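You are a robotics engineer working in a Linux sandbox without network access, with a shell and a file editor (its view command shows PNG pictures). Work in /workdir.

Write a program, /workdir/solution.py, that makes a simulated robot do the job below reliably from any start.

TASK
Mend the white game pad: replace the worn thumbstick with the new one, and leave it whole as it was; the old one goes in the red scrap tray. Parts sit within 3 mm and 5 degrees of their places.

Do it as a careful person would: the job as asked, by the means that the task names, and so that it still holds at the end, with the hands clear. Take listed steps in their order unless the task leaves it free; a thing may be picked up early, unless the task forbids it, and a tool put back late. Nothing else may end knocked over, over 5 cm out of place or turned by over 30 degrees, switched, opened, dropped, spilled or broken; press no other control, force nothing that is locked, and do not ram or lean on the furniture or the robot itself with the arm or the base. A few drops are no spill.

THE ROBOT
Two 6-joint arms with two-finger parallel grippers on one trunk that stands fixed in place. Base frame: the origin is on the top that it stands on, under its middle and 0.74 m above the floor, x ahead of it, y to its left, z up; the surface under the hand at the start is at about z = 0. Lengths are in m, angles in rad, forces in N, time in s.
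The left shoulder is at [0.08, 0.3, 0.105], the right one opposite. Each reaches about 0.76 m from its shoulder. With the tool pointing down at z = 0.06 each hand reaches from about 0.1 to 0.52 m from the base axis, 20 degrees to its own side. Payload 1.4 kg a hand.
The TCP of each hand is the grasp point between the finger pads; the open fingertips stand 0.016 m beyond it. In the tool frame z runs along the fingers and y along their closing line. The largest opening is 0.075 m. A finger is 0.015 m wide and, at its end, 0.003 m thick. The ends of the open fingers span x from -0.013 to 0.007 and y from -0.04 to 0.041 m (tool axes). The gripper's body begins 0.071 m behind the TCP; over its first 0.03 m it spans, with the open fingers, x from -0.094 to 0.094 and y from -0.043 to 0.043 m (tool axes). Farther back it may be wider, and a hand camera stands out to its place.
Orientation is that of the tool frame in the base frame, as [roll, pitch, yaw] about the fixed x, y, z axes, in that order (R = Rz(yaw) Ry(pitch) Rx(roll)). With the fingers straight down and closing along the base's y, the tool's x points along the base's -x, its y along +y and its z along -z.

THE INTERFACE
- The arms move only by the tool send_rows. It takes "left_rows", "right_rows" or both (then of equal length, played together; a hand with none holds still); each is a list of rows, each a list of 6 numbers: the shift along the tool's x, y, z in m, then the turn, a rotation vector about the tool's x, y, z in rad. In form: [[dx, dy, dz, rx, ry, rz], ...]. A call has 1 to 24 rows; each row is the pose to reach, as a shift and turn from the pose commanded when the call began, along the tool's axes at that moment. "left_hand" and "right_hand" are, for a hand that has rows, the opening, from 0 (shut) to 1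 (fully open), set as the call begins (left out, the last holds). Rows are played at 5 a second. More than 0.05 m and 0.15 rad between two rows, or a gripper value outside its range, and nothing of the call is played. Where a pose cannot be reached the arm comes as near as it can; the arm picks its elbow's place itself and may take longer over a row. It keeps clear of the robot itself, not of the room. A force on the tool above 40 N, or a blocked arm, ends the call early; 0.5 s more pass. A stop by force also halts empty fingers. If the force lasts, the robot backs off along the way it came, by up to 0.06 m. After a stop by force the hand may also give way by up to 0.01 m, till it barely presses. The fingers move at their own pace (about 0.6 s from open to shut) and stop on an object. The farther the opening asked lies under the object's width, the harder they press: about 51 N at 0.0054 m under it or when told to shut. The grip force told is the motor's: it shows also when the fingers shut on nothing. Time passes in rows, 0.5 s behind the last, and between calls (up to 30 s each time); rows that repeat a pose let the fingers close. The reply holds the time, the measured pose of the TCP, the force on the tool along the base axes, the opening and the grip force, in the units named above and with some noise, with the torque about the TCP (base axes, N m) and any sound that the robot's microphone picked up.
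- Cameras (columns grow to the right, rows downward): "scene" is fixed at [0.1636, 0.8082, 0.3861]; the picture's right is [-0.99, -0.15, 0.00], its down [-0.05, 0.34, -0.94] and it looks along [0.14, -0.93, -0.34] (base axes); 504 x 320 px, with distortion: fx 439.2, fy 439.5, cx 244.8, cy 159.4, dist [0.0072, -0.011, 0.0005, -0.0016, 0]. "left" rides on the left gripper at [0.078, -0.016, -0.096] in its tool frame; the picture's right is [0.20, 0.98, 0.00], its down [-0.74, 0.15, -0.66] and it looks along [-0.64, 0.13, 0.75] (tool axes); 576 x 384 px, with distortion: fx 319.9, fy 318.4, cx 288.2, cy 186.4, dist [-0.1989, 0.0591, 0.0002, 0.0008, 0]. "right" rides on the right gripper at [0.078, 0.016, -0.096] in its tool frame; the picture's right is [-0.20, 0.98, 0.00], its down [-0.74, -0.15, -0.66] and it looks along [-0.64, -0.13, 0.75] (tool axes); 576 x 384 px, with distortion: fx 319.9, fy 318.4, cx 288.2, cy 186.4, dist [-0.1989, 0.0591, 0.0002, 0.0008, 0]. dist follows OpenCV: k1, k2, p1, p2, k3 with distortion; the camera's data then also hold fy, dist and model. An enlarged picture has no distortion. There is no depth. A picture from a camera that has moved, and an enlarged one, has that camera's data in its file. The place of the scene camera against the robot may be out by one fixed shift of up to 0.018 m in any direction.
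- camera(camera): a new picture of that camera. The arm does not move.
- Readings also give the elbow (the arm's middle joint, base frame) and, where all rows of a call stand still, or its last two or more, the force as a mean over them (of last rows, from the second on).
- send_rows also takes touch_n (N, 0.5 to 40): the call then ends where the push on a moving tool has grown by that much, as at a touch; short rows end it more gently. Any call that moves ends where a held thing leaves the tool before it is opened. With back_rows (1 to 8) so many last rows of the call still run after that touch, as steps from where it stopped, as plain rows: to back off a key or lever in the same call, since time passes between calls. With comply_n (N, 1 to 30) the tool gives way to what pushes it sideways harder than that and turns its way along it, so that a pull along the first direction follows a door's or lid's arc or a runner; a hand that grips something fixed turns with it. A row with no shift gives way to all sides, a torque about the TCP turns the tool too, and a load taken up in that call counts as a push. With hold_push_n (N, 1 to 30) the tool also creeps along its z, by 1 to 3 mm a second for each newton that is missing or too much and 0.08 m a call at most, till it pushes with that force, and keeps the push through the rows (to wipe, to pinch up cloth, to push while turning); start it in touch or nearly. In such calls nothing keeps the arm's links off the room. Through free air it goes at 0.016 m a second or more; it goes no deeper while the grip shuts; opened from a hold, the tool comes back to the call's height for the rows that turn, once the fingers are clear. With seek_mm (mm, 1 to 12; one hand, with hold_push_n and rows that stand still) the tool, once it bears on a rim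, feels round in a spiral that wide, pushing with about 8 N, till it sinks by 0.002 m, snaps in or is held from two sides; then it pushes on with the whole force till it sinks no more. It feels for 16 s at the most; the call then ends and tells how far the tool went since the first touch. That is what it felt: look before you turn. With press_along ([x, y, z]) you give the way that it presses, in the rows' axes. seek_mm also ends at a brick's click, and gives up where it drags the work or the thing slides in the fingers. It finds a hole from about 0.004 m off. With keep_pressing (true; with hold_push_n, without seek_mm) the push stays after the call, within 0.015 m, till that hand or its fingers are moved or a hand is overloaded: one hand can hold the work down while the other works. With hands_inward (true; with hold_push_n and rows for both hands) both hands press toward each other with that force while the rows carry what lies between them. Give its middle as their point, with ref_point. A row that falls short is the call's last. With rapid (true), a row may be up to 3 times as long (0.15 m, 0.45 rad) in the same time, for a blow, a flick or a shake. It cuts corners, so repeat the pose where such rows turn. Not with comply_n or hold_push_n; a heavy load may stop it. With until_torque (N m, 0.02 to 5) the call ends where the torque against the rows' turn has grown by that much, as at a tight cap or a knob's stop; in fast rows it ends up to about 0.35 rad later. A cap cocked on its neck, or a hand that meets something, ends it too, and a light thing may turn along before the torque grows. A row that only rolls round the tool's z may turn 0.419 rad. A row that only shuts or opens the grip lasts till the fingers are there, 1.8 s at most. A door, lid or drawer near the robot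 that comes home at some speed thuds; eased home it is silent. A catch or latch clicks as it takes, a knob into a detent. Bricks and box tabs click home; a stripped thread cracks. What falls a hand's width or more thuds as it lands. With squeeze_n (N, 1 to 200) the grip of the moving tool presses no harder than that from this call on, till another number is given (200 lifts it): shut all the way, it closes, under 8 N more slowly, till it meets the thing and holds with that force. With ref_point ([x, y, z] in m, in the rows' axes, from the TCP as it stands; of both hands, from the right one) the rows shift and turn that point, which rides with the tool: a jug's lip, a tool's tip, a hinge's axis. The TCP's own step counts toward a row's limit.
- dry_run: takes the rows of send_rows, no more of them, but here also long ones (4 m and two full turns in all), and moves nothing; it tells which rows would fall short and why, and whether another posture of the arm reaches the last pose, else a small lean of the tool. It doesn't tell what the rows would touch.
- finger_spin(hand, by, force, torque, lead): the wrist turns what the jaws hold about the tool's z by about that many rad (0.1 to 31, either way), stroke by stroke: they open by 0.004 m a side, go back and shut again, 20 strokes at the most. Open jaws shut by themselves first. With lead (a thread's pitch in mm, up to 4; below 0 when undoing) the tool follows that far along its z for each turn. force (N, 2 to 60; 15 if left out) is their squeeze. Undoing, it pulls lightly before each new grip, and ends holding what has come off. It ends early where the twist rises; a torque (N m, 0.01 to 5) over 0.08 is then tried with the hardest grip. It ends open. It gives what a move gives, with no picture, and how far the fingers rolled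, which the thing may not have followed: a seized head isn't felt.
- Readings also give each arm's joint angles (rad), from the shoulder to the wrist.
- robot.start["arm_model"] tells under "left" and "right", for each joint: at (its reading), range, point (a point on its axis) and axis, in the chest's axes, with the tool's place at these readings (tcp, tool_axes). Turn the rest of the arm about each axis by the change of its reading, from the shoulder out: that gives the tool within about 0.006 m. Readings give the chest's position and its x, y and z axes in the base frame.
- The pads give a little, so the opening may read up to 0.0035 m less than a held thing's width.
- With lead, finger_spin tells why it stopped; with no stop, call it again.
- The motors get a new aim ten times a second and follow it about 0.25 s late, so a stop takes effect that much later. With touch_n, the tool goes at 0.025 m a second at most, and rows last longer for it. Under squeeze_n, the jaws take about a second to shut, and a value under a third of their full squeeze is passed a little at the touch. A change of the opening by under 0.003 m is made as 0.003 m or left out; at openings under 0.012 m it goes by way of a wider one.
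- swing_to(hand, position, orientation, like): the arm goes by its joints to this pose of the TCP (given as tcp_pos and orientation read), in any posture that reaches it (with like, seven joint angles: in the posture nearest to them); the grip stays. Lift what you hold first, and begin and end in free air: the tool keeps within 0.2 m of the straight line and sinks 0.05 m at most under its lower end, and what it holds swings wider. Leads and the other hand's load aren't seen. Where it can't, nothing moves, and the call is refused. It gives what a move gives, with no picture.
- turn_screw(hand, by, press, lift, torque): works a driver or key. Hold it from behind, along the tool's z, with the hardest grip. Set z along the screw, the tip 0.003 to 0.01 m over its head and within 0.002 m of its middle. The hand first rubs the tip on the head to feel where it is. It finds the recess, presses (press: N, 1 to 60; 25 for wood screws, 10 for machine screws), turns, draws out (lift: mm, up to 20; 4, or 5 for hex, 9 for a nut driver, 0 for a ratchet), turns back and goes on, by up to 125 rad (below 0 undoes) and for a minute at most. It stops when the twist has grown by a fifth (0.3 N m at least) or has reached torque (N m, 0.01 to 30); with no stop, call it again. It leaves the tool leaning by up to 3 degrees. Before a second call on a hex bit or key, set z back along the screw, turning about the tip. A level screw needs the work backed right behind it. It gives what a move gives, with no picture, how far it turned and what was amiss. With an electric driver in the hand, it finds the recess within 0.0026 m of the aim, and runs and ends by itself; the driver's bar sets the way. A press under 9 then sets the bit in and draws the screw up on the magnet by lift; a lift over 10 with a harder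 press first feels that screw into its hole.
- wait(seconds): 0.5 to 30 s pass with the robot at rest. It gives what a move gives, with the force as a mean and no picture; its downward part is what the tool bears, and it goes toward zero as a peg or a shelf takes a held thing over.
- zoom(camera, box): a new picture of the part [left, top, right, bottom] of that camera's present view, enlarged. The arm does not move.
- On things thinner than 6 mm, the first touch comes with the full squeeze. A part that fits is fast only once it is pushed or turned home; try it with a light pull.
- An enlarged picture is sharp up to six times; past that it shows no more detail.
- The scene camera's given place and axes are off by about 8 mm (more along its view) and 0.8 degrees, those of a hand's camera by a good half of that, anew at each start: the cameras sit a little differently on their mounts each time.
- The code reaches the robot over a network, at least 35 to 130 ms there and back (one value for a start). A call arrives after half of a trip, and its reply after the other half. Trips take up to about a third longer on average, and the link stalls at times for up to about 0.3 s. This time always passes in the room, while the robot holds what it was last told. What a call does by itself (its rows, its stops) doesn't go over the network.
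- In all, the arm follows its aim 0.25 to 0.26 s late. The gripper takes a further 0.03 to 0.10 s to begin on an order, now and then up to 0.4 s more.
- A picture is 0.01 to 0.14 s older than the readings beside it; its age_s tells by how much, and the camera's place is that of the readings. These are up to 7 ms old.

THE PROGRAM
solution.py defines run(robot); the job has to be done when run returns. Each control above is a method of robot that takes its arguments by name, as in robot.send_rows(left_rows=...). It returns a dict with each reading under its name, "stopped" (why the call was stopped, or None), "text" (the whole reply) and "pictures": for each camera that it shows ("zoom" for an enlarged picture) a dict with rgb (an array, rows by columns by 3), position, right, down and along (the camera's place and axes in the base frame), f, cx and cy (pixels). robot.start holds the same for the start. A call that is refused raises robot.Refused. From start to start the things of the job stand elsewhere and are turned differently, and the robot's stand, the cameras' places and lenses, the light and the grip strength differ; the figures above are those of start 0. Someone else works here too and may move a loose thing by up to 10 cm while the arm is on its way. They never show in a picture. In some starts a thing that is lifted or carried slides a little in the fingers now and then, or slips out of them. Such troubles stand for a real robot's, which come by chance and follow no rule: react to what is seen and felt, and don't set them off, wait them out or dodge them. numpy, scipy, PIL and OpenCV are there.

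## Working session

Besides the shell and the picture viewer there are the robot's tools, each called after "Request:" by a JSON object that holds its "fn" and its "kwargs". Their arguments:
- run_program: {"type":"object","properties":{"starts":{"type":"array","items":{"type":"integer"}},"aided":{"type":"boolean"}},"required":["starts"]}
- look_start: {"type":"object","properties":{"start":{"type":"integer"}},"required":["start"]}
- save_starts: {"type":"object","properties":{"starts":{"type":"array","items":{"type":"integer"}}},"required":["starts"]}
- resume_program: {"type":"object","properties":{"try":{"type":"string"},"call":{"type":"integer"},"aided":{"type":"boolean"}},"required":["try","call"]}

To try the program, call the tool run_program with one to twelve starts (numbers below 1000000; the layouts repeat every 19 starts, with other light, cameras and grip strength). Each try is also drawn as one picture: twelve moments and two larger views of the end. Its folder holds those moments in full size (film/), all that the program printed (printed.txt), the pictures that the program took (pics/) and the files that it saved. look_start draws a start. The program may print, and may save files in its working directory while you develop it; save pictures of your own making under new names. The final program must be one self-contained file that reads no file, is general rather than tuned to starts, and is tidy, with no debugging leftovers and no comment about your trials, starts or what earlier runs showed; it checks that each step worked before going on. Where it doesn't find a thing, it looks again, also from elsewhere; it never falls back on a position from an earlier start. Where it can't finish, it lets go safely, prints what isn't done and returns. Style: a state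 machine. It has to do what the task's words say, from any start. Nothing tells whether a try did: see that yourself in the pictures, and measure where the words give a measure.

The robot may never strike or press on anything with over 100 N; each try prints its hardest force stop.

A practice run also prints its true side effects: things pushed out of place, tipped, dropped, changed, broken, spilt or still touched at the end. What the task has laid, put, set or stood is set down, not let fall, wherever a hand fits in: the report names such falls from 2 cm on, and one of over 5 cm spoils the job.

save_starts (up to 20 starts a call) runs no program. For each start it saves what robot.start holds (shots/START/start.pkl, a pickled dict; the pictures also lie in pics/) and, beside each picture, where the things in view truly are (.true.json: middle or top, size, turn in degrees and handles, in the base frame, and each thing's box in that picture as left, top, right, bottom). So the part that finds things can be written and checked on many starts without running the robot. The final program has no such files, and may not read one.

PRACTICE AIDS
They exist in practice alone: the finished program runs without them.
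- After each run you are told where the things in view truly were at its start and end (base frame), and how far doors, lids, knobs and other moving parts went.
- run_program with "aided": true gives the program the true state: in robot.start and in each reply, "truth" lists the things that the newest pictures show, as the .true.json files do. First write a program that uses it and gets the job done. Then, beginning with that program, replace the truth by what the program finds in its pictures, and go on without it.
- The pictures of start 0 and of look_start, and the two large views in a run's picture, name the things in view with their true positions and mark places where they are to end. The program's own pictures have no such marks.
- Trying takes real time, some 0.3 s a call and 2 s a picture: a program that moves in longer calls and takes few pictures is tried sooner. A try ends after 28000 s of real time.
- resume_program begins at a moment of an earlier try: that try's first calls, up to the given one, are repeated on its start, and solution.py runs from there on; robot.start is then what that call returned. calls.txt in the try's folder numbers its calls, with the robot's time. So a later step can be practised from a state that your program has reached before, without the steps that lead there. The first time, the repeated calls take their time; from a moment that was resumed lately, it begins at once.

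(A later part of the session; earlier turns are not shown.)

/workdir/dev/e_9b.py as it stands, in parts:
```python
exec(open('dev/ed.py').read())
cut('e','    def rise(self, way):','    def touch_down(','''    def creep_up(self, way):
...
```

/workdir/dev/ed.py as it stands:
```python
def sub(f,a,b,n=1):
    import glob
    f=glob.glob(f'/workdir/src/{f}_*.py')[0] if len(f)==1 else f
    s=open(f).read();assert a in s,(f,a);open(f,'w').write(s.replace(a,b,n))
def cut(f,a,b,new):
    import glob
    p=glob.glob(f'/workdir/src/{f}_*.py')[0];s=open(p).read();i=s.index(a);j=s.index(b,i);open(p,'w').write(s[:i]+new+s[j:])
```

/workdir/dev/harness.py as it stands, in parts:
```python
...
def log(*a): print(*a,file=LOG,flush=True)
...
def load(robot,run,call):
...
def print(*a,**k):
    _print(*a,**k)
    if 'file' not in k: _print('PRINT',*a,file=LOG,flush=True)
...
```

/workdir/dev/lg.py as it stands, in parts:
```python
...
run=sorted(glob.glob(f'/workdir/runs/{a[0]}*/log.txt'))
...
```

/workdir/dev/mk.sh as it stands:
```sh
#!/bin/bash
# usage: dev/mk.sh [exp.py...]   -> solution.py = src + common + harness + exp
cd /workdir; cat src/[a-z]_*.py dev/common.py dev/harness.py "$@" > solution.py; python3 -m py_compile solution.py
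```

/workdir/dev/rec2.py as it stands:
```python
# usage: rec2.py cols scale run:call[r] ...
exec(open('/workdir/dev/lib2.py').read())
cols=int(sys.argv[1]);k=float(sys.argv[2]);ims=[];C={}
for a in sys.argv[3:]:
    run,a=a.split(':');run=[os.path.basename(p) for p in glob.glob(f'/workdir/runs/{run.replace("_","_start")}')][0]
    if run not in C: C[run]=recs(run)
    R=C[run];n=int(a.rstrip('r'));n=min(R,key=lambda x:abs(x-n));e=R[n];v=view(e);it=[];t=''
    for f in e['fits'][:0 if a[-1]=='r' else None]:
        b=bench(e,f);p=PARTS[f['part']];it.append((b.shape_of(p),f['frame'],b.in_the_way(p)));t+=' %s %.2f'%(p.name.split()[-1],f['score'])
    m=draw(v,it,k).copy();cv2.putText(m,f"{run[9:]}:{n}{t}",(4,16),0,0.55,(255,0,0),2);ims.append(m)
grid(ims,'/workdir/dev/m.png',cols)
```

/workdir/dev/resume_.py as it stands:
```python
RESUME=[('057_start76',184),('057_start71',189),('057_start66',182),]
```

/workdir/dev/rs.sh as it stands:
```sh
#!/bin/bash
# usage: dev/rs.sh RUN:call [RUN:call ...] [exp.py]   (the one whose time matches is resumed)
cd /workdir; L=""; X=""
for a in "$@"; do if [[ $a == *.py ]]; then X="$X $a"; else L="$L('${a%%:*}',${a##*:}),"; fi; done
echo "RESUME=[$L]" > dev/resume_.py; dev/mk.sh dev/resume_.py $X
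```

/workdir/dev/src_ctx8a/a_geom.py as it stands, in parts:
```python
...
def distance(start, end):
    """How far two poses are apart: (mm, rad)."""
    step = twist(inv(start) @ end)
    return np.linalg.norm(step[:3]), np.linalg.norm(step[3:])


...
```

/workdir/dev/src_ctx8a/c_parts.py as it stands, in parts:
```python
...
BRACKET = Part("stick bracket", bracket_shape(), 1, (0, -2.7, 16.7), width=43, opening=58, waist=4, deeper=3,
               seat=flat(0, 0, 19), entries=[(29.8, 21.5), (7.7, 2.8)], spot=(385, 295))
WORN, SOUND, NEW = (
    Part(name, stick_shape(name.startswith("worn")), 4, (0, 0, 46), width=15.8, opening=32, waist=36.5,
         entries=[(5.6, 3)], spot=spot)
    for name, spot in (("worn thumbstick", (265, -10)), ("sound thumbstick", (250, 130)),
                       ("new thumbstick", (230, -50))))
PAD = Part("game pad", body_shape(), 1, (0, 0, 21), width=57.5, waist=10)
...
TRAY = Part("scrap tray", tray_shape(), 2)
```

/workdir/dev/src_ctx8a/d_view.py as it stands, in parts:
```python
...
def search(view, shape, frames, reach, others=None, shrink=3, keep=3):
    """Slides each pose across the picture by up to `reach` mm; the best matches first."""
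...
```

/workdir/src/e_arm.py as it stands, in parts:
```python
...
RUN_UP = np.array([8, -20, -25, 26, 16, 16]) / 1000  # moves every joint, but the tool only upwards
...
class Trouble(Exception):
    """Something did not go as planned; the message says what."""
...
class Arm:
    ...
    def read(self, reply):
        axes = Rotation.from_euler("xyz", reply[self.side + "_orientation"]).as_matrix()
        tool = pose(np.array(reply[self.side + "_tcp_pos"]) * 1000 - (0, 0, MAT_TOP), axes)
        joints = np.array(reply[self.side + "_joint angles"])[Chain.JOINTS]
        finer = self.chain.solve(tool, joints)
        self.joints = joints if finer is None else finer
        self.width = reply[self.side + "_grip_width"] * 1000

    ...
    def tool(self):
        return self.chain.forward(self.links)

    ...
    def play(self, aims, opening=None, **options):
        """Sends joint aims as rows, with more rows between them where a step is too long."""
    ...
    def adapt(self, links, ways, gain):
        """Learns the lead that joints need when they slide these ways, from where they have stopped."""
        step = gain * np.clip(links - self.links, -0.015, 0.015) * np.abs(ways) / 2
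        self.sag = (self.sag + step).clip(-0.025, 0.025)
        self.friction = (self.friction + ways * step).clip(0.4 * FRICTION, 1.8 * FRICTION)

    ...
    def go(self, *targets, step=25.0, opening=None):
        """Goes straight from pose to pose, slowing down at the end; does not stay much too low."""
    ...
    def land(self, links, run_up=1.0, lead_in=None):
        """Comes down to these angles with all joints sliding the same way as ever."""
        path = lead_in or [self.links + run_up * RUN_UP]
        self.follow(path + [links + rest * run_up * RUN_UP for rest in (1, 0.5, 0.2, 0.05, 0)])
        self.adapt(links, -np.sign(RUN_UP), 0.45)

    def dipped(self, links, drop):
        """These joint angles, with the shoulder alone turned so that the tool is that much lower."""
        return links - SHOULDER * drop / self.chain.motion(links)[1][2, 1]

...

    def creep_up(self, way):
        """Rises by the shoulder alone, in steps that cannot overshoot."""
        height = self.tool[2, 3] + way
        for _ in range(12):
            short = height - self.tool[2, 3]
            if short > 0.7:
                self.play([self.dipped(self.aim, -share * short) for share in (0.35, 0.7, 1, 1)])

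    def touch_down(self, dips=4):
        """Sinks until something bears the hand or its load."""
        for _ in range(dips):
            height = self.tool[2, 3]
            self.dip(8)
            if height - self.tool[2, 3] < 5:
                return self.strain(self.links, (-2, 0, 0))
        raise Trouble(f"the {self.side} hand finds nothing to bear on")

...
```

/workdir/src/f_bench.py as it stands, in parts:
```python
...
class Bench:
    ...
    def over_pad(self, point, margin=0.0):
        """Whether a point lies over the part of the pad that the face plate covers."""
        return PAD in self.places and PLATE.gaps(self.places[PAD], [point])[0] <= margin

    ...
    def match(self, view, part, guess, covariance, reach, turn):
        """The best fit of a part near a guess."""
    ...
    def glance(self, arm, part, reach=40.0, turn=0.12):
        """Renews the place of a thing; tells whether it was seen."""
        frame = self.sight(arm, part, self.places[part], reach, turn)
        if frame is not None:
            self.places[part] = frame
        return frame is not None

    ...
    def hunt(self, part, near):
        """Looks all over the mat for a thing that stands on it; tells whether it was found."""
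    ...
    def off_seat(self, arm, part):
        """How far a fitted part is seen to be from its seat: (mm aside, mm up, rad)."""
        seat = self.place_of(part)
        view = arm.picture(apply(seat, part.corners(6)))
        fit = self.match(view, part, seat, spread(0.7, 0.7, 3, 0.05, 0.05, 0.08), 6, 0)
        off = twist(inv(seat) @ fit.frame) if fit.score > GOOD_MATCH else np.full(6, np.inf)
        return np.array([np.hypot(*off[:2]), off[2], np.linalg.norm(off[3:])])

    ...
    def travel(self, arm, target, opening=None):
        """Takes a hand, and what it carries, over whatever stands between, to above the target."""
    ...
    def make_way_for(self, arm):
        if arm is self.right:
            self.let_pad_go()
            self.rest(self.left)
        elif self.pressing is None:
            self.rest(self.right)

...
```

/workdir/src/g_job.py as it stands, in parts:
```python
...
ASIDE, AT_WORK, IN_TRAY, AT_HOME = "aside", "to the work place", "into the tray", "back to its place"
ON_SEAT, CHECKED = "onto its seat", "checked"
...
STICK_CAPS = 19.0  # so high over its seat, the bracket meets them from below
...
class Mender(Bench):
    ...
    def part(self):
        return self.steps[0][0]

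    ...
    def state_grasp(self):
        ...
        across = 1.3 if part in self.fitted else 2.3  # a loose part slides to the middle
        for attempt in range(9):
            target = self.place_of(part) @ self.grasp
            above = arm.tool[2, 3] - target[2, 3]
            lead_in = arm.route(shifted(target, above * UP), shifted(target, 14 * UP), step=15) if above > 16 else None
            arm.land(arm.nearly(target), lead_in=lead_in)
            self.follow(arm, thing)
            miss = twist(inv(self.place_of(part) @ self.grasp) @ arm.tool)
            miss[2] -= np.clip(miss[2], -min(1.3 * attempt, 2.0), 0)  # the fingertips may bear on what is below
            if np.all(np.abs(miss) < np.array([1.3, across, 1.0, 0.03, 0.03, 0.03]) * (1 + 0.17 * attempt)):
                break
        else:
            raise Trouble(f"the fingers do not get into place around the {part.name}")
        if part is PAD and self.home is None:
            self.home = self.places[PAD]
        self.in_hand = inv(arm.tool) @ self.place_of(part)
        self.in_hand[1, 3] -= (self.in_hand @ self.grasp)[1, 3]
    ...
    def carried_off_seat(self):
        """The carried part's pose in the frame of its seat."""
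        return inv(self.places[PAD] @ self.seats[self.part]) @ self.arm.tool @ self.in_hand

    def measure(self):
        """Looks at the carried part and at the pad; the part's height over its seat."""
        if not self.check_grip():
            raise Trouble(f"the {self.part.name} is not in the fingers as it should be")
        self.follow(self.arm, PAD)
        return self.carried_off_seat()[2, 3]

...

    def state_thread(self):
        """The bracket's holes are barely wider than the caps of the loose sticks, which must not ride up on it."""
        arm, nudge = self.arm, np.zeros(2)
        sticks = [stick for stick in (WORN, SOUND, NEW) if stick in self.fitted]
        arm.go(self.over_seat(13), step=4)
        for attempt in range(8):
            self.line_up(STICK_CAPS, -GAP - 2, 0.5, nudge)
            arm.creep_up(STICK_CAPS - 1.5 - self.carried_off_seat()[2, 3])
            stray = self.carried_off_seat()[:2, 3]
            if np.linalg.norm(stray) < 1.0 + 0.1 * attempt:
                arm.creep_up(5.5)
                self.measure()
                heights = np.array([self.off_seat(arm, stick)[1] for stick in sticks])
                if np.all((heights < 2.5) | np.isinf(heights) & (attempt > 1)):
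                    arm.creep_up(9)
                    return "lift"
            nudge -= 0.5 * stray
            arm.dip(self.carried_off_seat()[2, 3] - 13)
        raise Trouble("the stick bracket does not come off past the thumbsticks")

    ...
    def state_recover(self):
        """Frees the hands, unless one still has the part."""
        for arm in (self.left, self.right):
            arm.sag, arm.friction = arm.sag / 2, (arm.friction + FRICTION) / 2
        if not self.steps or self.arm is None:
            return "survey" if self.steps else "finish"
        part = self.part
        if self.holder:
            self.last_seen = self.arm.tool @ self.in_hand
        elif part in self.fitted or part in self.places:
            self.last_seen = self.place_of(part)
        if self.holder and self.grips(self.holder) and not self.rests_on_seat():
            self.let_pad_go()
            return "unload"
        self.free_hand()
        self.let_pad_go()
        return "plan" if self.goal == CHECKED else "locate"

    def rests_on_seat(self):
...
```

Request:
{"fn": "resume_program", "kwargs": {"try": "057_start71", "call": 189}}

```text
start 71: the program crashed; ended at 345 s after 0 calls; force stops 0; side effects: gamepad bracket is still touched; picture: runs/061_start71/film.png
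truly, at the start (base frame, m): game pad body middle [0.341, 0.176, 0.029], turned -110.0 degrees; thumbstick middle [0.337, -0.082, 0.027], turned 136.0 degrees; thumbstick middle [0.346, 0.146, 0.041], turned -110.0 degrees; stick bracket middle [0.359, 0.169, 0.029], turned -110.0 degrees; face plate middle [0.362, 0.168, 0.033], turned -110.0 degrees; direction cross middle [0.388, 0.213, 0.051], turned -110.0 degrees; button disc middle [0.353, 0.117, 0.052], turned -110.0 degrees; worn thumbstick middle [0.364, 0.195, 0.041], turned -110.0 degrees; red scrap tray middle [0.355, -0.19, 0.019], turned -90.0 degrees; beige work mat middle [0.355, 0.065, 0.003], turned -90.0 degrees; black video plug middle [0.399, 0.55, 0.006], turned 180.0 degrees; black video plug middle [0.361, 0.55, 0.006], turned -180.0 degrees; white usb plug middle [0.436, 0.55, 0.006], turned -180.0 degrees; yellow network plug middle [0.324, 0.548, 0.007], turned 180.0 degrees; white usb plug middle [0.474, 0.55, 0.006], turned 180.0 degrees; yellow network plug middle [0.286, 0.548, 0.007], turned -180.0 degrees
truly, at the end (base frame, m): game pad body middle [0.302, 0.05, 0.029], turned -37.0 degrees; thumbstick middle [0.337, -0.082, 0.027], turned 136.0 degrees; thumbstick middle [0.332, 0.047, 0.041], turned -37.0 degrees; stick bracket middle [0.314, 0.066, 0.029], turned -37.0 degrees; lock cap middle [0.27, 0.306, 0.011], turned -37.0 degrees; face plate middle [0.36, 0.191, 0.019], turned -36.0 degrees; direction cross middle [0.248, 0.185, 0.011], turned -35.0 degrees; button disc middle [0.294, 0.293, 0.011], turned -27.0 degrees; worn thumbstick middle [0.291, 0.078, 0.041], turned -37.0 degrees; red scrap tray top [0.355, -0.19, 0.01], turned -90.0 degrees; beige work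 mat middle [0.355, 0.065, 0.003], turned -90.0 degrees; red scrap tray middle [0.355, -0.19, 0.019], turned -90.0 degrees; game pad leaflet middle [0.67, 0.003, 0.133], turned -100.0 degrees
Traceback (most recent call last):
  File "solution.py", line 2131, in run
    if 'main' in globals(): main(m,state)
                            ~~~~^^^^^^^^^
  File "solution.py", line 2142, in main
    m.run(state)
    ~~~~~^^^^^^^
  File "solution.py", line 2072, in g
    r=f(s,*a,**k)
  File "solution.py", line 1484, in run
    state = getattr(self, "state_" + state)()
  File "solution.py", line 2071, in g
    if before: before(s,*a,**k)
               ~~~~~~^^^^^^^^^^
  File "solution.py", line 2079, in _b
    save(s,_n[6:]);log('[%d] %s'%(s.left.robot.n,_n[6:].upper()),(s.part.name,s.goal) if s.steps else '','t=%.0f real=%.0f'%(s.left.robot.last['time'],time.time()-T0))
    ~~~~^^^^^^^^^^
  File "solution.py", line 2057, in save
    with open('ck.pkl','ab') as f: Pk(f).dump((n,state,arms,m.__dict__))
                                   ~~~~~~~~~~^^^^^^^^^^^^^^^^^^^^^^^^^^^
AttributeError: Can't get local object 'main.<locals>.<lambda>'
```

```bash
cd /workdir; cat > dev/x_stop3.py <<'E'
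def main(m,state):
    m.steps=m.steps[:2]
    Mender.state_finish=lambda s:None
    m.run(state)
E
dev/rs.sh 057_start76:184 057_start71:189 057_start66:182 dev/x_stop3.py; python3 dev/lg.py 057_start71 348 388 -v | cut -c1-110 | head -64
```

```text
057_start71
#348 l thumbstick 0.72 len 56 d [1. -0.6 0.9 -0. -0.3 0.3]
OFF sound thumbstick [1.1 0.9 0.4]
[348] NEXT t=588
PRINT Done: sound thumbstick checked
[348] PLAN ('new thumbstick', 'checked') t=588 real=911
[348] REVIEW t=588
#350 l pad 0.64 len 93 d [-0.7 1.5 -2.7 -0.2 0.2 0.1]
#351 l thumbstick 0.83 len 56 d [-0.3 -0.2 0.3 -0.1 -0.2 0.1]
OFF new thumbstick [0.3 0.3 0.3]
[351] NEXT t=590
PRINT Done: new thumbstick checked
[351] PLAN ('lock cap', 'onto its seat') t=590 real=914
way left [274. 302. 0. -35. 0.] -> [327. 77. 27. -36. 0.] True
[351] FIND t=590
#353 l cap 0.93 len 100 d [0.1 3.2 -5.5 -0.5 0.7 0.2]
[353] GRASP t=596
land [-1. 0.8 -10.6 0.5 0.6 -0.3] lead [-5. 32. 23. -31. -13. -12.]
#355 l cap 0.92 len 100 d [0.5 0. 0.9 0. -0.1 -0.]
land [-3. -1.1 -9.8 0.1 -0.4 -0.5] lead [-3. 37. 29. -37. -14. -14.]
#357 l cap 0.92 len 100 d [0.5 -0.6 -0.2 -0.1 0. 0.]
land [-2.3 -2.2 -10. 0.6 -0.5 -0.] lead [-3. 44. 36. -44. -14. -13.]
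#359 l cap 0.92 len 100 d [0.1 -0.3 -0. -0.1 0. 0.]
land [-2.2 -2.9 -9.6 1.2 0.2 -0.4] lead [2. 50. 43. -51. -7. -12.]
#361 l cap 0.90 len 100 d [-0.5 0.3 -0.1 -0. 0. 0.]
land [-2.9 -2.1 -9.3 0.9 -0.3 -0.2] lead [5. 57. 50. -58. -4. -10.]
#363 l cap 0.92 len 100 d [-0.5 -0.5 -0.3 -0.1 0.1 0.]
land [-1.9 -1.8 -7.1 0.5 -0.1 -0.4] lead [6. 59. 54. -64. -1. -11.]
#365 l cap 0.83 len 100 d [-1.1 -2. -1.8 -0.3 0.4 0.1]
land [-2.4 -2.7 -8.3 1. -0.1 -0.3] lead [7. 62. 58. -68. 4. -10.]
#367 l cap 0.86 len 100 d [-0.4 0. -0.8 -0.1 0.1 0.]
land [-0.5 -3.9 -8.9 1.3 0.1 -0.1] lead [8. 65. 59. -68. 8. -10.]
#369 l cap 0.87 len 100 d [-0.3 -0.1 -0.3 -0.1 0. 0.1]
land [-0.5 -4.1 -9.1 1.4 0.1 0.] lead [8. 68. 59. -68. 12. -9.]
#371 l cap 0.89 len 100 d [-0.2 0.1 -0.1 -0.1 0. 0.1]
PRINT Trouble in state 'grasp': the fingers do not get into place around the lock cap
[371] RECOVER t=622
grip (41,) w 41.0
[374] LOCATE t=627
#377 l pad 0.93 len 7 d [6.9 -0.5 0.6 0.4 -0.4 -1.6]
PORE #378 0.76 [276.6 305.6 1.9 -35.3 6.8] 0.75 [275.5 306. 4.4 -34.9 7.1] 0.73 [277.8 305. -1.9 -35.1 1.4]
PORE #379 0.91 [273.9 306.6 0.5 -35.9 1.5] 0.58 [276.8 305.4 0.7 -35.6 25.6] 0.48 [280.4 304. -5.7 -35.1 28.5]
ASKEW #379 0.91 [273.9 306.6 0.5 -35.9 1.5] d [-2.9 -0.7 -1.1 -1.3 5.2 -0.6]
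PORE #380 0.91 [273.6 306.8 0.2 -33.9 1.5] 0.68 [272.4 307.3 3.7 -35. 6.1] 0.60 [276.8 305.3 -0.3 -35. 25.5]
ASKEW #380 0.91 [273.6 306.8 0.2 -33.9 1.5] d [-2.5 -0.6 -3.9 -0.5 5.7 1.]
PORE #381 0.92 [273.3 306.9 -0.2 -35.9 1.2] 0.31 [275.4 306. 2.6 -35.1 3.8]
ASKEW #381 0.92 [273.1 307. 0.1 -35.9 1.2] d [-5.1 -1. 1.9 0.6 -2.5 -0.8]
#382 l cap 0.96 len 100 d [0. -0. -1. 0. 0. -0.]
[382] PLAN ('lock cap', 'onto its seat') t=633 real=1027
way left [273. 307. 0. -36. 0.] -> [330. 73. 27. -37. 0.] True
[382] FIND t=633
#386 l cap 0.97 len 100 d [6.3 1.4 2.2 0.3 -0.4 -0.]
[386] GRASP t=668
land [0.1 0.8 -10.9 0.3 0.8 -0.1] lead [5. 53. 45. -53. 3. -8.]
#388 l cap 0.89 len 100 d [0.3 -0.7 1.2 -0.1 -0. -0.]
land [-0.1 1.1 -8.9 -0.1 0.3 0.1] lead [7. 58. 48. -59. 4. -5.]
```

Request:
{"fn": "resume_program", "kwargs": {"try": "057_start76", "call": 184}}

```text
start 76: the program ran to its end; ended at 412 s after 46 calls; force stops 0; side effects: none; picture: runs/062_start76/film.png
truly, at the start (base frame, m): game pad body middle [0.262, 0.23, 0.029], turned -82.0 degrees; thumbstick middle [0.225, -0.045, 0.027], turned -90.0 degrees; thumbstick middle [0.281, 0.206, 0.041], turned -82.0 degrees; face plate middle [0.285, 0.233, 0.033], turned -82.0 degrees; direction cross middle [0.287, 0.285, 0.051], turned -82.0 degrees; button disc middle [0.301, 0.184, 0.052], turned -82.0 degrees; worn thumbstick middle [0.274, 0.258, 0.041], turned -82.0 degrees; red scrap tray middle [0.305, -0.14, 0.019], turned -90.0 degrees; beige work mat middle [0.305, 0.115, 0.003], turned -90.0 degrees; game pad leaflet middle [0.589, 0.149, 0.133], turned -93.0 degrees; white usb plug middle [0.424, 0.6, 0.006], turned 180.0 degrees; blue usb plug middle [0.461, 0.6,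 0.006], turned -180.0 degrees; blue usb plug middle [0.499, 0.6, 0.006], turned 180.0 degrees
truly, at the end (base frame, m): game pad body middle [0.318, 0.068, 0.029], turned -35.0 degrees; thumbstick middle [0.226, -0.044, 0.027], turned -90.0 degrees; thumbstick middle [0.349, 0.066, 0.041], turned -35.0 degrees; stick bracket middle [0.383, 0.294, 0.01], turned -35.0 degrees; lock cap middle [0.278, 0.301, 0.011], turned -35.0 degrees; face plate middle [0.367, 0.194, 0.019], turned -35.0 degrees; direction cross middle [0.255, 0.193, 0.011], turned -35.0 degrees; button disc middle [0.218, 0.214, 0.011], turned -35.0 degrees; worn thumbstick middle [0.306, 0.095, 0.041], turned -35.0 degrees; beige work mat middle [0.306, 0.116, 0.003], turned -90.0 degrees; red scrap tray middle [0.306, -0.139, 0.019], turned -90.0 degrees; game pad leaflet middle [0.589, 0.149, 0.133], turned -93.0 degrees
Done: stick bracket aside
Done: sound thumbstick checked
```

Request:
{"fn": "resume_program", "kwargs": {"try": "057_start71", "call": 189}}

```text
start 71: the program ran to its end; ended at 417 s after 50 calls; force stops 0; side effects: none; picture: runs/063_start71/film.png
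truly, at the start (base frame, m): game pad body middle [0.341, 0.176, 0.029], turned -110.0 degrees; thumbstick middle [0.337, -0.082, 0.027], turned 136.0 degrees; thumbstick middle [0.346, 0.146, 0.041], turned -110.0 degrees; stick bracket middle [0.359, 0.169, 0.029], turned -110.0 degrees; face plate middle [0.362, 0.168, 0.033], turned -110.0 degrees; direction cross middle [0.388, 0.213, 0.051], turned -110.0 degrees; button disc middle [0.353, 0.117, 0.052], turned -110.0 degrees; worn thumbstick middle [0.364, 0.195, 0.041], turned -110.0 degrees; red scrap tray middle [0.355, -0.19, 0.019], turned -90.0 degrees; beige work mat middle [0.355, 0.065, 0.003], turned -90.0 degrees; black video plug middle [0.399, 0.55, 0.006], turned 180.0 degrees; black video plug middle [0.361, 0.55, 0.006], turned -180.0 degrees; white usb plug middle [0.436, 0.55, 0.006], turned -180.0 degrees; yellow network plug middle [0.324, 0.548, 0.007], turned 180.0 degrees; white usb plug middle [0.474, 0.55, 0.006], turned 180.0 degrees; yellow network plug middle [0.286, 0.548, 0.007], turned -180.0 degrees
truly, at the end (base frame, m): game pad body middle [0.302, 0.05, 0.029], turned -37.0 degrees; thumbstick middle [0.337, -0.082, 0.027], turned 136.0 degrees; thumbstick middle [0.332, 0.047, 0.041], turned -37.0 degrees; stick bracket middle [0.38, 0.296, 0.01], turned -36.0 degrees; lock cap middle [0.27, 0.306, 0.011], turned -37.0 degrees; face plate middle [0.36, 0.191, 0.019], turned -36.0 degrees; direction cross middle [0.248, 0.185, 0.011], turned -35.0 degrees; button disc middle [0.294, 0.293, 0.011], turned -27.0 degrees; worn thumbstick middle [0.291, 0.078, 0.041], turned -37.0 degrees; red scrap tray top [0.355, -0.19, 0.01], turned -90.0 degrees; beige work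 mat middle [0.355, 0.065, 0.003], turned -90.0 degrees; red scrap tray middle [0.355, -0.19, 0.019], turned -90.0 degrees; game pad leaflet middle [0.67, 0.003, 0.133], turned -100.0 degrees
Done: stick bracket aside
Done: sound thumbstick checked
```

```bash
cd /workdir; for r in 062_start76 063_start71; do python3 dev/lg.py $r -v | sed -n '1,24p' | grep -v "INHAND\|pad 0\|from z" | cut -c1-110; done; cat > dev/t62.py <<'E'
import glob,re,numpy as np
n=0
for f in sorted(glob.glob('/workdir/runs/04[129]_start*/log.txt')+glob.glob('/workdir/runs/05[07]_start*/log.txt')):
    n+=1;L=open(f).read().split('\n');prev=None;out=[];way=None;last=None
    for l in L:
        m=re.match(r"\[(\d+)\] (\w+) \('(.*?)', '(.*?)'\)",l)
        if l.strip().startswith('way'):
            w=re.search(r'\[(.*?)\]',l).group(1)
            if last: out.append('%s %s: %s => %s'%(last[0],last[1],' '.join(way.split()[:2]),' '.join(w.split()[:2])));last=None
            way=w
        if m:
            if prev and prev[1]=='FIND' and m.group(2)=='PLAN': last=(prev[0],prev[2])
            prev=m.groups()
    if out: print(f.split('/')[3],out)
print(n)
E
python3 dev/t62.py | cut -c1-200
```

```text
062_start76
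resumed ('057_start76', 184)
[184] LIFT t=346
MEASURE [0.6 -0.6 -0.8 -0.5 -0.2 -0.2]
[186] THREAD t=346
land [-2.3 -0.3 1.3 0. -0.2 -0.1] lead [-12. 26. 11. -19. -22. -17.]
land [-1.4 -0.6 -0. 0.1 -0.4 0.] lead [-12. 27. 11. -16. -22. -17.]
land [-0.4 0. 1.5 -0.2 -0.1 0.] lead [-13. 26. 9. -13. -23. -17.]
land [-1.2 -0.3 0.4 0.2 -0.1 -0.] lead [-12. 25. 10. -12. -22. -17.]
land [-0.3 0.5 0.6 0. 0. -0.1] lead [-12. 24. 11. -12. -22. -18.]
land [2.7 1.2 0.7 -0.1 0.5 -0.1] lead [-11. 25. 7. -13. -22. -17.]
land [0.5 0.5 -1. 0.2 0.1 0.1] lead [-9. 26. 8. -15. -21. -15.]
land [1.1 0.8 -0.4 -0.2 0.2 -0.1] lead [-9. 26. 7. -17. -22. -16.]
land [-0.3 -0.4 0.3 0.1 0. 0.] lead [-9. 26. 8. -17. -21. -16.]
MEASURE [-1.3 -0.5 13.4 -0.2 1.3 -0.2]
creep 4.1 z 51.6 [-0.6 -0.1 18.2 -0.4 0.5 -0.5]
creep 5.5 z 57.4 [0.4 -0.3 24. -0.5 -0.5 -0.5]
MEASURE [0.5 -0.7 23.2 -0.8 -0.5 -0.7]
063_start71
resumed ('057_start71', 189)
[189] LIFT t=345
MEASURE [-0. 0.1 -0.4 -0.3 -0.1 -0.2]
[191] THREAD t=345
land [-1.3 -0.7 0. 0.2 -0.2 0.1] lead [-12. 27. 16. -22. -20. -16.]
land [-0.2 1.1 -0.2 -0.1 0.3 0.1] lead [-11. 24. 19. -25. -20. -14.]
land [1. -0.2 3. -0.1 0.4 -0.2] lead [-11. 22. 17. -24. -20. -16.]
land [-0.2 -0.2 1.7 -0.1 0.1 0.2] lead [-12. 20. 17. -23. -21. -15.]
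land [-0. 0.2 0.5 -0.1 0.2 -0.] lead [-12. 18. 18. -24. -21. -16.]
MEASURE [-0.5 0.5 12.1 -0. 1.9 0.1]
land [1.1 1. 4.9 0.1 0.7 -0.1] lead [-10. 14. 15. -22. -20. -15.]
land [1.7 0.3 3.8 0.2 0.8 0.1] lead [-9. 10. 13. -22. -18. -13.]
land [-0.6 -1.6 1.1 0. 0.2 -0.] lead [-11. 7. 15. -22. -17. -14.]
land [0.4 0.2 2.8 -0.2 0.4 0.1] lead [-11. 4. 14. -21. -18. -14.]
land [-0.3 -0.3 3.4 -0.1 0. -0.1] lead [-12. 1. 11. -17. -19. -15.]
land [-2.4 -0.1 -1.4 -0. -0.2 0.1] lead [-12. -1. 18. -19. -20. -15.]
land [1.7 0.6 3.4 -0. 0.6 -0.3] lead [-11. -4. 15. -18. -19. -16.]
land [2. -0.2 1.9 0.1 0.7 -0.1] lead [-11. -6. 13. -20. -18. -17.]
land [0.2 -0.1 1.4 0.1 0.2 -0.] lead [-11. -7. 13. -20. -17. -17.]
041_start33 ['213 new thumbstick: 337. -87. => 419. -36.']
041_start37 ['329 lock cap: 269. 289. => 353. 311.']
042_start54 ['282 new thumbstick: 294. -71. => 372. -51.']
049_start23 ['90 direction cross: 283. 107. => 290. 107.', '160 face plate: 324. 73. => 330. 74.']
050_start43 ['263 new thumbstick: 228. -32. => 274. -69.']
050_start58 ['239 new thumbstick: 276. -146. => 277. -51.']
050_start59 ['363 face plate: 363. 191. => 346. 147.']
050_start65 ['404 face plate: 364. 191. => 411. 151.']
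057_start66 ['445 button disc: 269. 247. => 237. 306.']
057_start68 ['27 new thumbstick: 334. -6. => 318. -31.', '272 new thumbstick: 228. -35. => 223. -116.']
057_start71 ['595 button disc: 267. 247. => 310. 282.']
057_start73 ['519 button disc: 266. 247. => 242. 306.']
057_start75 ['264 new thumbstick: 228. -34. => 289. -7.']
60
```

```bash
cd /workdir; python3 dev/lg.py 057_start71 80 185 | cut -c1-100 | grep -v "^#\|land" | head -50; python3 dev/rec2.py 4 0.75 057_71:98r 057_71:126r 057_71:139r 057_71:161r 057_71:164r 057_71:172r 057_71:353r 057_71:355r
```

```text
057_start71
```

View /workdir/dev/m.png

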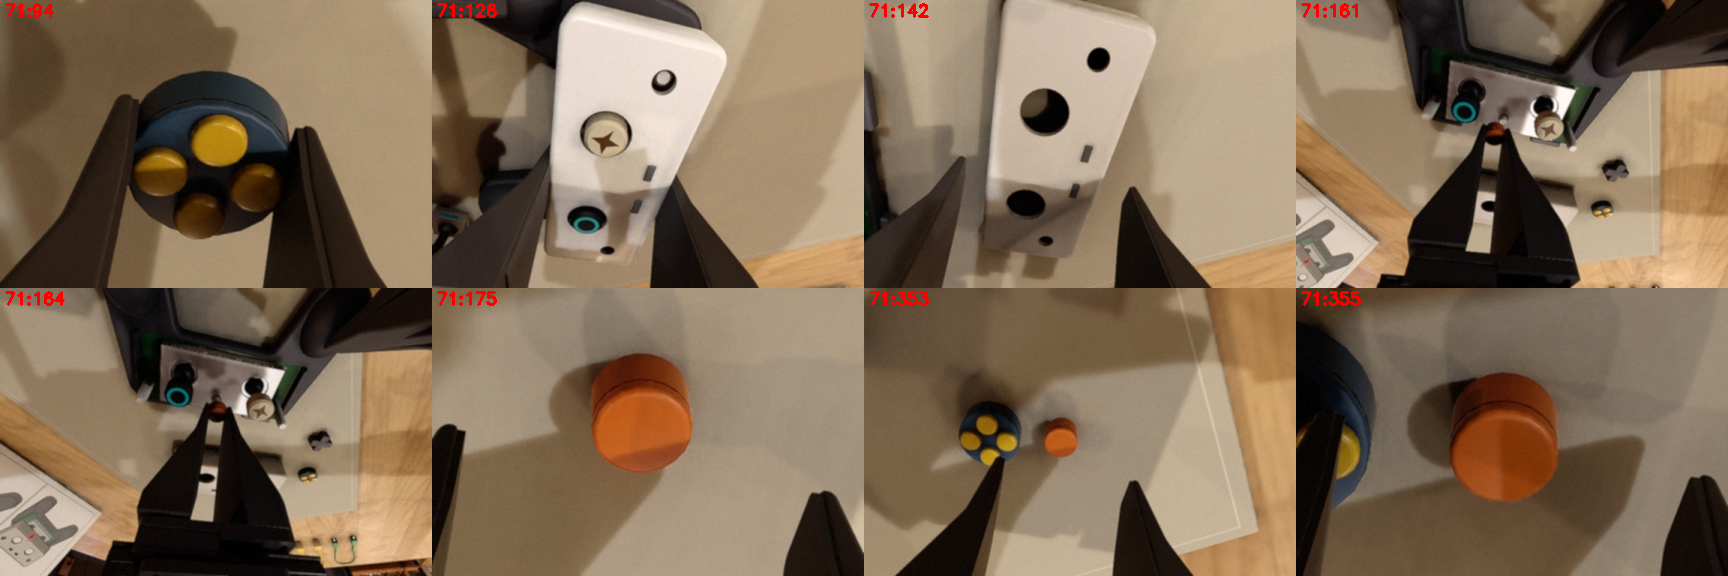

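```bash
cd /workdir; python3 dev/lg.py 063_start71 -v | sed -n '24,60p' | grep -v "INHAND\|pad 0\|from z" | cut -c1-110; cat > dev/t63.py <<'E'
import glob,re,collections,numpy as np
S=collections.defaultdict(list)
for f in sorted(glob.glob('/workdir/runs/049_start*/log.txt')+glob.glob('/workdir/runs/05[07]_start*/log.txt')):
    cur=None;k=0
    for l in open(f):
        m=re.match(r"\[(\d+)\] (\w+) ",l)
        if m:
            if cur and k: S[cur[0]].append((k,f.split('/')[3],cur[1]))
            cur=(m.group(2),m.group(1));k=0
        if l.strip().startswith('land'): k+=1
for s,v in S.items():
    print(s,len(v),np.percentile([x[0] for x in v],[50,90,99]),sorted(v)[-4:])
E
python3 dev/t63.py
```

```text
land [0.2 -0.1 1.4 0.1 0.2 -0.] lead [-11. -7. 13. -20. -17. -17.]
MEASURE [-1.3 0.3 12.4 -0. 1.1 0.]
creep 5.1 z 52.7 [0.1 0.8 19.3 -0.3 -0.3 -0.1]
creep 5.5 z 61.5 [1.5 0.8 28.1 -0.5 -1.7 -0.1]
MEASURE [1.5 0.9 28.7 -0.2 -2. -0.4]
#219 l thumbstick 0.63 len 68 d [0.2 -0.1 1.2 0.1 -1.8 0.2]
OFF worn thumbstick [0.3 1.2 1.8]
#220 l thumbstick 0.87 len 26 d [0. -0.2 -0.6 0.1 0.7 0.]
OFF sound thumbstick [0.2 -0.6 0.7]
creep 9 z 71.0 [2.6 0.9 37.4 -0.3 -3.7 -0.4]
[221] LIFT t=395
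MEASURE [2.8 0.9 37.8 -0.1 -3.7 -0.3]
go left [0.4 -0.3 10.3]
MEASURE [1.2 -0.1 48.2 -0.3 -2. -0.1]
[226] CARRY t=397
go left [2.6 -0.4 9.5]
[228] SET_DOWN t=402
go left [2.5 -1.4 8.9]
dip 8 z 27.9 [1.3 1.4 2.6]
strain left 0 [0. -0.2 0.9 0. 0.2 0.1] [0.4 -0.5 -1.2]
grip (74,) w 73.9
#235 l bracket 0.62 len 100 d [-1.6 -0.5 -5.9 -0.3 0.4 0.]
[235] NEXT t=411
PRINT Done: stick bracket aside
[235] PLAN ('sound thumbstick', 'checked') t=411 real=116
[235] REVIEW t=411
go left [-1.1 -0.3 13.1]
GRASP 482 [2.   3.   8.19] [(9, '049_start43', '324'), (9, '057_start71', '353'), (9, '057_start71', '386'), (9, '057_start71', '418')]
STEADY 76 [1.   1.   1.25] [(1, '057_start76', '36'), (1, '057_start77', '38'), (1, '057_start77', '99'), (2, '057_start73', '42')]
LIFT 34 [ 4.    9.   13.01] [(9, '057_start70', '189'), (10, '057_start72', '179'), (11, '049_start40', '186'), (14, '050_start65', '182')]
FIT 182 [ 5.   11.   15.38] [(15, '050_start62', '386'), (15, '057_start69', '428'), (17, '050_start58', '287'), (17, '050_start64', '311')]
PRESS 105 [1. 2. 2.] [(2, '057_start72', '391'), (2, '057_start73', '449'), (2, '057_start74', '401'), (2, '057_start77', '413')]
```

```bash
cd /workdir; cat > dev/t64.py <<'E'
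import pickle,numpy as np,sys
np.set_printoptions(precision=0,suppress=True,linewidth=200)
GO,PL=pickle.load(open(f'/workdir/runs/{sys.argv[1]}/go.pkl','rb'))
prev=None
for n,side,k,stretch,aim,j,res in PL:
    if side=='left' and int(sys.argv[2])<=n<=int(sys.argv[3]):
        if prev is not None: print(n,'moved',(j-prev)*1000,'aim-j',(aim-j)*1000,'want-got',res*1000)
        prev=j
E
python3 dev/t64.py 063_start71 189 215; python3 dev/t64.py 062_start76 184 200
```

```text
193 moved [ -3.  11. -22.  21.   1.  -1.] aim-j [ -9.  23.  16. -18. -15. -14.] want-got [-0. -2.  3.  2.  2.  1.]
194 moved [-3.  3. -4.  8.  4. -3.] aim-j [ -7.  20.  22. -25. -18. -11.] want-got [ 2. -5.  7. -7. -1.  4.]
195 moved [ 3.  0. 12. -9. -1.  8.] aim-j [ -9.  17.  13. -19. -18. -17.] want-got [-1. -5. -5.  3. -0. -4.]
196 moved [ 1. -1. -5.  1.  1. -6.] aim-j [-10.  16.  15. -19. -19. -13.] want-got [-2. -5. -0.  2. -1.  2.]
197 moved [-1. -2. -2.  4. -0.  3.] aim-j [ -9.  15.  17. -21. -19. -15.] want-got [-0. -3.  2. -2. -1. -1.]
200 moved [ -1.  -9.  26. -21.   0.  -1.] aim-j [ -5.   7.  11. -17. -15. -12.] want-got [  4. -11.  -6.   4.   4.   2.]
201 moved [ 2. -2. -1.  3. -1. -2.] aim-j [ -5.   4.   9. -18. -13.  -9.] want-got [ 2. -9. -5.  1.  5.  4.]
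202 moved [  5.  -2. -10.   2.   3.   7.] aim-j [-10.   2.  17. -20. -14. -15.] want-got [-3. -7.  6. -2.  1. -3.]
203 moved [-3. -1.  8. -4.  3. -5.] aim-j [ -8.  -1.  12. -17. -16. -12.] want-got [-1. -7. -2.  2. -2.  1.]
204 moved [ 1. -2.  4. -7.  0.  5.] aim-j [ -9.  -2.   6.  -9. -17. -16.] want-got [-1. -5. -7. 11. -2. -3.]
205 moved [ -1.   1. -21.  15.  -1.  -5.] aim-j [ -9.  -4.  24. -19. -17. -12.] want-got [-0. -5. 15. -6. -1.  1.]
206 moved [-2.  0. 21. -7. -2.  5.] aim-j [ -7.  -7.  10. -15. -16. -16.] want-got [ 2. -6. -7.  2.  1. -3.]
207 moved [ 2. -2. -3.  5. -2. -1.] aim-j [ -8.  -8.  10. -19. -14. -16.] want-got [ 0. -4. -3. -3.  3. -2.]
208 moved [-0. -0. -3. -3.  1. -2.] aim-j [ -7. -10.  12. -17. -14. -15.] want-got [ 1. -4.  0.  0.  2.  0.]
188 moved [ -5.  12. -18.  11.  -6.  -3.] aim-j [ -9.  21.  12. -13. -19. -17.] want-got [ 0. -6.  4.  6. -0. -2.]
189 moved [ 1. -6.  4.  1. -1. -2.] aim-j [-10.  25.  10. -11. -19. -16.] want-got [-1.  1.  0.  5.  1. -0.]
190 moved [ 0.  2.  4. -0.  4.  0.] aim-j [-10.  23.   6.  -8. -22. -16.] want-got [-1. -1. -4.  6. -3. -1.]
191 moved [-2.  1. -6.  3. -6. -1.] aim-j [ -9.  21.  10.  -9. -17. -15.] want-got [ 1. -3.  2.  3.  3.  1.]
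192 moved [-1. -0.  2.  2.  3.  1.] aim-j [ -8.  21.  10.  -9. -19. -16.] want-got [ 2. -2.  1.  1.  0. -1.]
193 moved [-1. -4.  8.  3.  1. -2.] aim-j [ -6.  24.   2. -12. -20. -15.] want-got [ 2.  2. -8. -3. -1.  1.]
194 moved [-0.  1. -9.  1. -4. -3.] aim-j [ -5.  24.   7. -15. -16. -11.] want-got [ 3.  2.  1. -4.  4.  4.]
195 moved [ 2.  0.  2. -0.  6.  6.] aim-j [ -5.  24.   6. -16. -20. -15.] want-got [ 1.  1. -1. -4. -3. -1.]
196 moved [ 1.  3. -2. -4. -5. -2.] aim-j [ -6.  22.   7. -14. -17. -14.] want-got [-0. -2.  1.  0.  2.  1.]
```

```bash
cd /workdir; cat > dev/e_9c.py <<'E'
exec(open('dev/ed.py').read())
cut('e','    def creep_up(self, way):','    def touch_down(','''    def creep_up(self, way):
        """Rises by the shoulder alone, step by step, so as not to overshoot."""
        height = self.tool[2, 3] + way
        for _ in range(12):
            short = height - self.tool[2, 3]
            if short > 1.5:
                self.play([self.dipped(self.aim, -share * short) for share in (0.35, 0.7, 1, 1)])

''')
sub('e','''        path = lead_in or [self.links + run_up * RUN_UP]
''','''        before, ways = self.links, -np.sign(RUN_UP)
        path = lead_in or [before + run_up * RUN_UP]
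''')
sub('e','''        self.adapt(links, -np.sign(RUN_UP), 0.45)
''','''        self.adapt(links, ways, 0.45)
        # A joint that was past its goal, and still is, may have stuck in the run-up.
        stuck = np.minimum((before - links) * ways, (self.links - links) * ways) > 0.003
        self.adapt(links, -ways * stuck, 0.6)
''')
sub('g','''            arm.creep_up(STICK_CAPS - 1.5 - self.carried_off_seat()[2, 3])
            stray = self.carried_off_seat()[:2, 3]
            if np.linalg.norm(stray) < 1.0 + 0.1 * attempt:
                arm.creep_up(5.5)
                self.measure()
                heights = np.array([self.off_seat(arm, stick)[1] for stick in sticks])
                if np.all((heights < 2.5) | np.isinf(heights) & (attempt > 1)):
                    arm.creep_up(9)
                    return "lift"
''','''            stray = self.creep_to(STICK_CAPS - 1)
            if np.linalg.norm(stray) < 1.0 + 0.1 * attempt:
                self.creep_to(STICK_CAPS + 4)
                self.measure()
                heights = np.array([self.off_seat(arm, stick)[1] for stick in sticks])
                if np.all((heights < 2.5) | (np.isinf(heights) & (attempt > 1))):
                    self.creep_to(BRACKET.entries[0][0] + 3)
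                    return "lift"
''')
sub('g','''    def state_thread(self):
''','''    def creep_to(self, height):
        """Raises the carried part gently to a height over its seat; how far aside it is there."""
        self.arm.creep_up(height - self.carried_off_seat()[2, 3])
        return self.carried_off_seat()[:2, 3]

    def state_thread(self):
''')
sub('g','''            miss[2] -= np.clip(''','''            if attempt > 1 and miss[2] < -6:
                raise Trouble(f"something is in the way of the fingers at the {part.name}")
            miss[2] -= np.clip(''')
sub('g','''        return "plan" if self.goal == CHECKED else "locate"
''','''        if self.goal == CHECKED:
            return "plan"
        return "locate" if self.over_pad(self.last_seen[:3, 3], 20) else "take_stock"

    def state_take_stock(self):
        """What was in the way may have been another loose part, moved from its place."""
        arm = self.left
        for thing, place in list(self.places.items()):
            if thing not in (self.part, PAD, TRAY, WORN) and distance(place, self.last_seen)[0] < 170:
                self.make_way_for(arm)
                self.travel(arm, place @ thing.grasp, opening=75)
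                if not self.glance(arm, thing) and not self.hunt(thing, place):
                    self.places[thing] = place
        return "locate"
''')
E
python3 dev/e_9c.py; grep -n "FIND\|PLAN" runs/057_start71/log.txt | sed -n '20,26p'; grep -n "PLAN ('lock cap', 'onto" runs/057_start75/log.txt runs/057_start69/log.txt
cat > dev/x_stop3.py <<'E'
def main(m,state):
    m.steps=m.steps[:2 if m.steps[0][1]==ASIDE else 1]
    Mender.state_finish=lambda s:None
    m.run(state)
E
dev/rs.sh 057_start71:189 057_start71:351 057_start75:354 dev/x_stop3.py
```

```text
283:[265] FIND ('new thumbstick', 'onto its seat') t=463 real=783
318:[296] PLAN ('sound thumbstick', 'checked') t=515 real=828
325:[300] PLAN ('stick bracket', 'onto its seat') t=519 real=832
327:[300] FIND ('stick bracket', 'onto its seat') t=519 real=832
382:[344] PLAN ('sound thumbstick', 'checked') t=583 real=907
389:[348] PLAN ('new thumbstick', 'checked') t=588 real=911
396:[351] PLAN ('lock cap', 'onto its seat') t=590 real=914
runs/057_start75/log.txt:401:[354] PLAN ('lock cap', 'onto its seat') t=622 real=972
runs/057_start69/log.txt:419:[354] PLAN ('lock cap', 'onto its seat') t=603 real=956
runs/057_start69/log.txt:447:[374] PLAN ('lock cap', 'onto its seat') t=637 real=1001
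```

Request:
{"fn": "resume_program", "kwargs": {"try": "057_start71", "call": 189}}

```text
start 71: the program ran to its end; ended at 402 s after 46 calls; force stops 0; side effects: none; picture: runs/064_start71/film.png
truly, at the start (base frame, m): game pad body middle [0.341, 0.176, 0.029], turned -110.0 degrees; thumbstick middle [0.337, -0.082, 0.027], turned 136.0 degrees; thumbstick middle [0.346, 0.146, 0.041], turned -110.0 degrees; stick bracket middle [0.359, 0.169, 0.029], turned -110.0 degrees; face plate middle [0.362, 0.168, 0.033], turned -110.0 degrees; direction cross middle [0.388, 0.213, 0.051], turned -110.0 degrees; button disc middle [0.353, 0.117, 0.052], turned -110.0 degrees; worn thumbstick middle [0.364, 0.195, 0.041], turned -110.0 degrees; red scrap tray middle [0.355, -0.19, 0.019], turned -90.0 degrees; beige work mat middle [0.355, 0.065, 0.003], turned -90.0 degrees; black video plug middle [0.399, 0.55, 0.006], turned 180.0 degrees; black video plug middle [0.361, 0.55, 0.006], turned -180.0 degrees; white usb plug middle [0.436, 0.55, 0.006], turned -180.0 degrees; yellow network plug middle [0.324, 0.548, 0.007], turned 180.0 degrees; white usb plug middle [0.474, 0.55, 0.006], turned 180.0 degrees; yellow network plug middle [0.286, 0.548, 0.007], turned -180.0 degrees
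truly, at the end (base frame, m): game pad body middle [0.302, 0.05, 0.029], turned -37.0 degrees; thumbstick middle [0.337, -0.082, 0.027], turned 136.0 degrees; thumbstick middle [0.333, 0.047, 0.041], turned -37.0 degrees; stick bracket middle [0.375, 0.298, 0.01], turned -35.0 degrees; lock cap middle [0.27, 0.306, 0.011], turned -37.0 degrees; face plate middle [0.36, 0.191, 0.019], turned -36.0 degrees; direction cross middle [0.248, 0.185, 0.011], turned -35.0 degrees; button disc middle [0.294, 0.293, 0.011], turned -27.0 degrees; worn thumbstick middle [0.291, 0.078, 0.041], turned -37.0 degrees; red scrap tray top [0.355, -0.19, 0.01], turned -90.0 degrees; beige work mat middle [0.355, 0.065, 0.003], turned -90.0 degrees; red scrap tray middle [0.355, -0.19, 0.019], turned -90.0 degrees; game pad leaflet middle [0.67, 0.003, 0.133], turned -100.0 degrees
Done: stick bracket aside
Done: sound thumbstick checked
```

Request:
{"fn": "resume_program", "kwargs": {"try": "057_start71", "call": 351}}

```text
start 71: the program ran to its end; ended at 589 s after 0 calls; force stops 0; side effects: none; picture: runs/065_start71/film.png
truly, at the start (base frame, m): game pad body middle [0.341, 0.176, 0.029], turned -110.0 degrees; thumbstick middle [0.337, -0.082, 0.027], turned 136.0 degrees; thumbstick middle [0.346, 0.146, 0.041], turned -110.0 degrees; stick bracket middle [0.359, 0.169, 0.029], turned -110.0 degrees; face plate middle [0.362, 0.168, 0.033], turned -110.0 degrees; direction cross middle [0.388, 0.213, 0.051], turned -110.0 degrees; button disc middle [0.353, 0.117, 0.052], turned -110.0 degrees; worn thumbstick middle [0.364, 0.195, 0.041], turned -110.0 degrees; red scrap tray middle [0.355, -0.19, 0.019], turned -90.0 degrees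; beige work mat middle [0.355, 0.065, 0.003], turned -90.0 degrees; black video plug middle [0.399, 0.55, 0.006], turned 180.0 degrees; black video plug middle [0.361, 0.55, 0.006], turned -180.0 degrees; white usb plug middle [0.436, 0.55, 0.006], turned -180.0 degrees; yellow network plug middle [0.324, 0.548, 0.007], turned 180.0 degrees; white usb plug middle [0.474, 0.55, 0.006], turned 180.0 degrees; yellow network plug middle [0.286, 0.548, 0.007], turned -180.0 degrees
truly, at the end (base frame, m): game pad body middle [0.302, 0.05, 0.029], turned -37.0 degrees; thumbstick middle [0.291, 0.079, 0.041], turned -127.0 degrees; thumbstick middle [0.332, 0.047, 0.041], turned -37.0 degrees; stick bracket middle [0.338, 0.201, 0.026], turned -44.0 degrees; lock cap middle [0.27, 0.306, 0.011], turned -37.0 degrees; face plate middle [0.333, 0.163, 0.019], turned -44.0 degrees; direction cross middle [0.248, 0.185, 0.011], turned -35.0 degrees; button disc middle [0.294, 0.293, 0.011], turned -27.0 degrees; worn thumbstick middle [0.353, -0.191, 0.031], turned -2.0 degrees; red scrap tray top [0.355, -0.19, 0.01], turned -90.0 degrees; beige work mat middle [0.355, 0.065, 0.003], turned -90.0 degrees; red scrap tray middle [0.355, -0.19, 0.019], turned -90.0 degrees; yellow network plug middle [0.324, 0.548, 0.007], turned 180.0 degrees; black video plug middle [0.361, 0.55, 0.006], turned -180.0 degrees; yellow network plug middle [0.286, 0.548, 0.007], turned -180.0 degrees; black video plug middle [0.399, 0.55, 0.006], turned 180.0 degrees
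Done: new thumbstick checked
```

Request:
{"fn": "resume_program", "kwargs": {"try": "057_start75", "call": 354}}

```text
start 75: the program ran to its end; ended at 623 s after 0 calls; force stops 0; side effects: none; picture: runs/066_start75/film.png
truly, at the start (base frame, m): game pad body middle [0.406, 0.095, 0.029], turned -109.0 degrees; thumbstick middle [0.275, -0.045, 0.027], turned -90.0 degrees; stick bracket middle [0.425, 0.089, 0.029], turned -109.0 degrees; face plate middle [0.428, 0.088, 0.033], turned -109.0 degrees; direction cross middle [0.453, 0.133, 0.051], turned -109.0 degrees; button disc middle [0.42, 0.037, 0.052], turned -109.0 degrees; worn thumbstick middle [0.43, 0.115, 0.041], turned -109.0 degrees; red scrap tray top [0.355, -0.14, 0.01], turned -90.0 degrees; red scrap tray middle [0.355, -0.14, 0.019], turned -90.0 degrees; beige work mat middle [0.355, 0.115, 0.003], turned -90.0 degrees; grey work mat middle [0.34, 0.25, -0.128], turned -90.0 degrees; black video plug middle [0.399, 0.6, 0.006], turned 180.0 degrees; white usb plug middle [0.436, 0.6, 0.006], turned -180.0 degrees; white usb plug middle [0.474, 0.6, 0.006], turned 180.0 degrees; blue usb plug middle [0.511, 0.6, 0.006], turned -180.0 degrees; blue usb plug middle [0.549, 0.6, 0.006], turned 180.0 degrees
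truly, at the end (base frame, m): game pad body middle [0.319, 0.06, 0.029], turned -33.0 degrees; thumbstick middle [0.305, 0.087, 0.041], turned -33.0 degrees; thumbstick middle [0.349, 0.059, 0.041], turned -33.0 degrees; stick bracket middle [0.329, 0.077, 0.029], turned -33.0 degrees; face plate middle [0.368, 0.192, 0.019], turned -33.0 degrees; direction cross middle [0.257, 0.189, 0.011], turned -32.0 degrees; worn thumbstick middle [0.354, -0.137, 0.031], turned 2.0 degrees; red scrap tray top [0.356, -0.139, 0.01], turned -90.0 degrees; beige work mat middle [0.356, 0.116, 0.003], turned -90.0 degrees; red scrap tray middle [0.356, -0.139, 0.019], turned -90.0 degrees; grey work mat middle [0.34, 0.25, -0.128], turned -90.0 degrees; game pad leaflet middle [0.692, 0.032, 0.133], turned -91.0 degrees; small power supply middle [0.255, -0.065, -0.246], turned -90.0 degrees; blue work mat middle [0.34, 0.25, -0.259], turned -90.0 degrees; processor chip middle [0.225, -0.135, -0.253], turned -90.0 degrees
Done: new thumbstick checked
```

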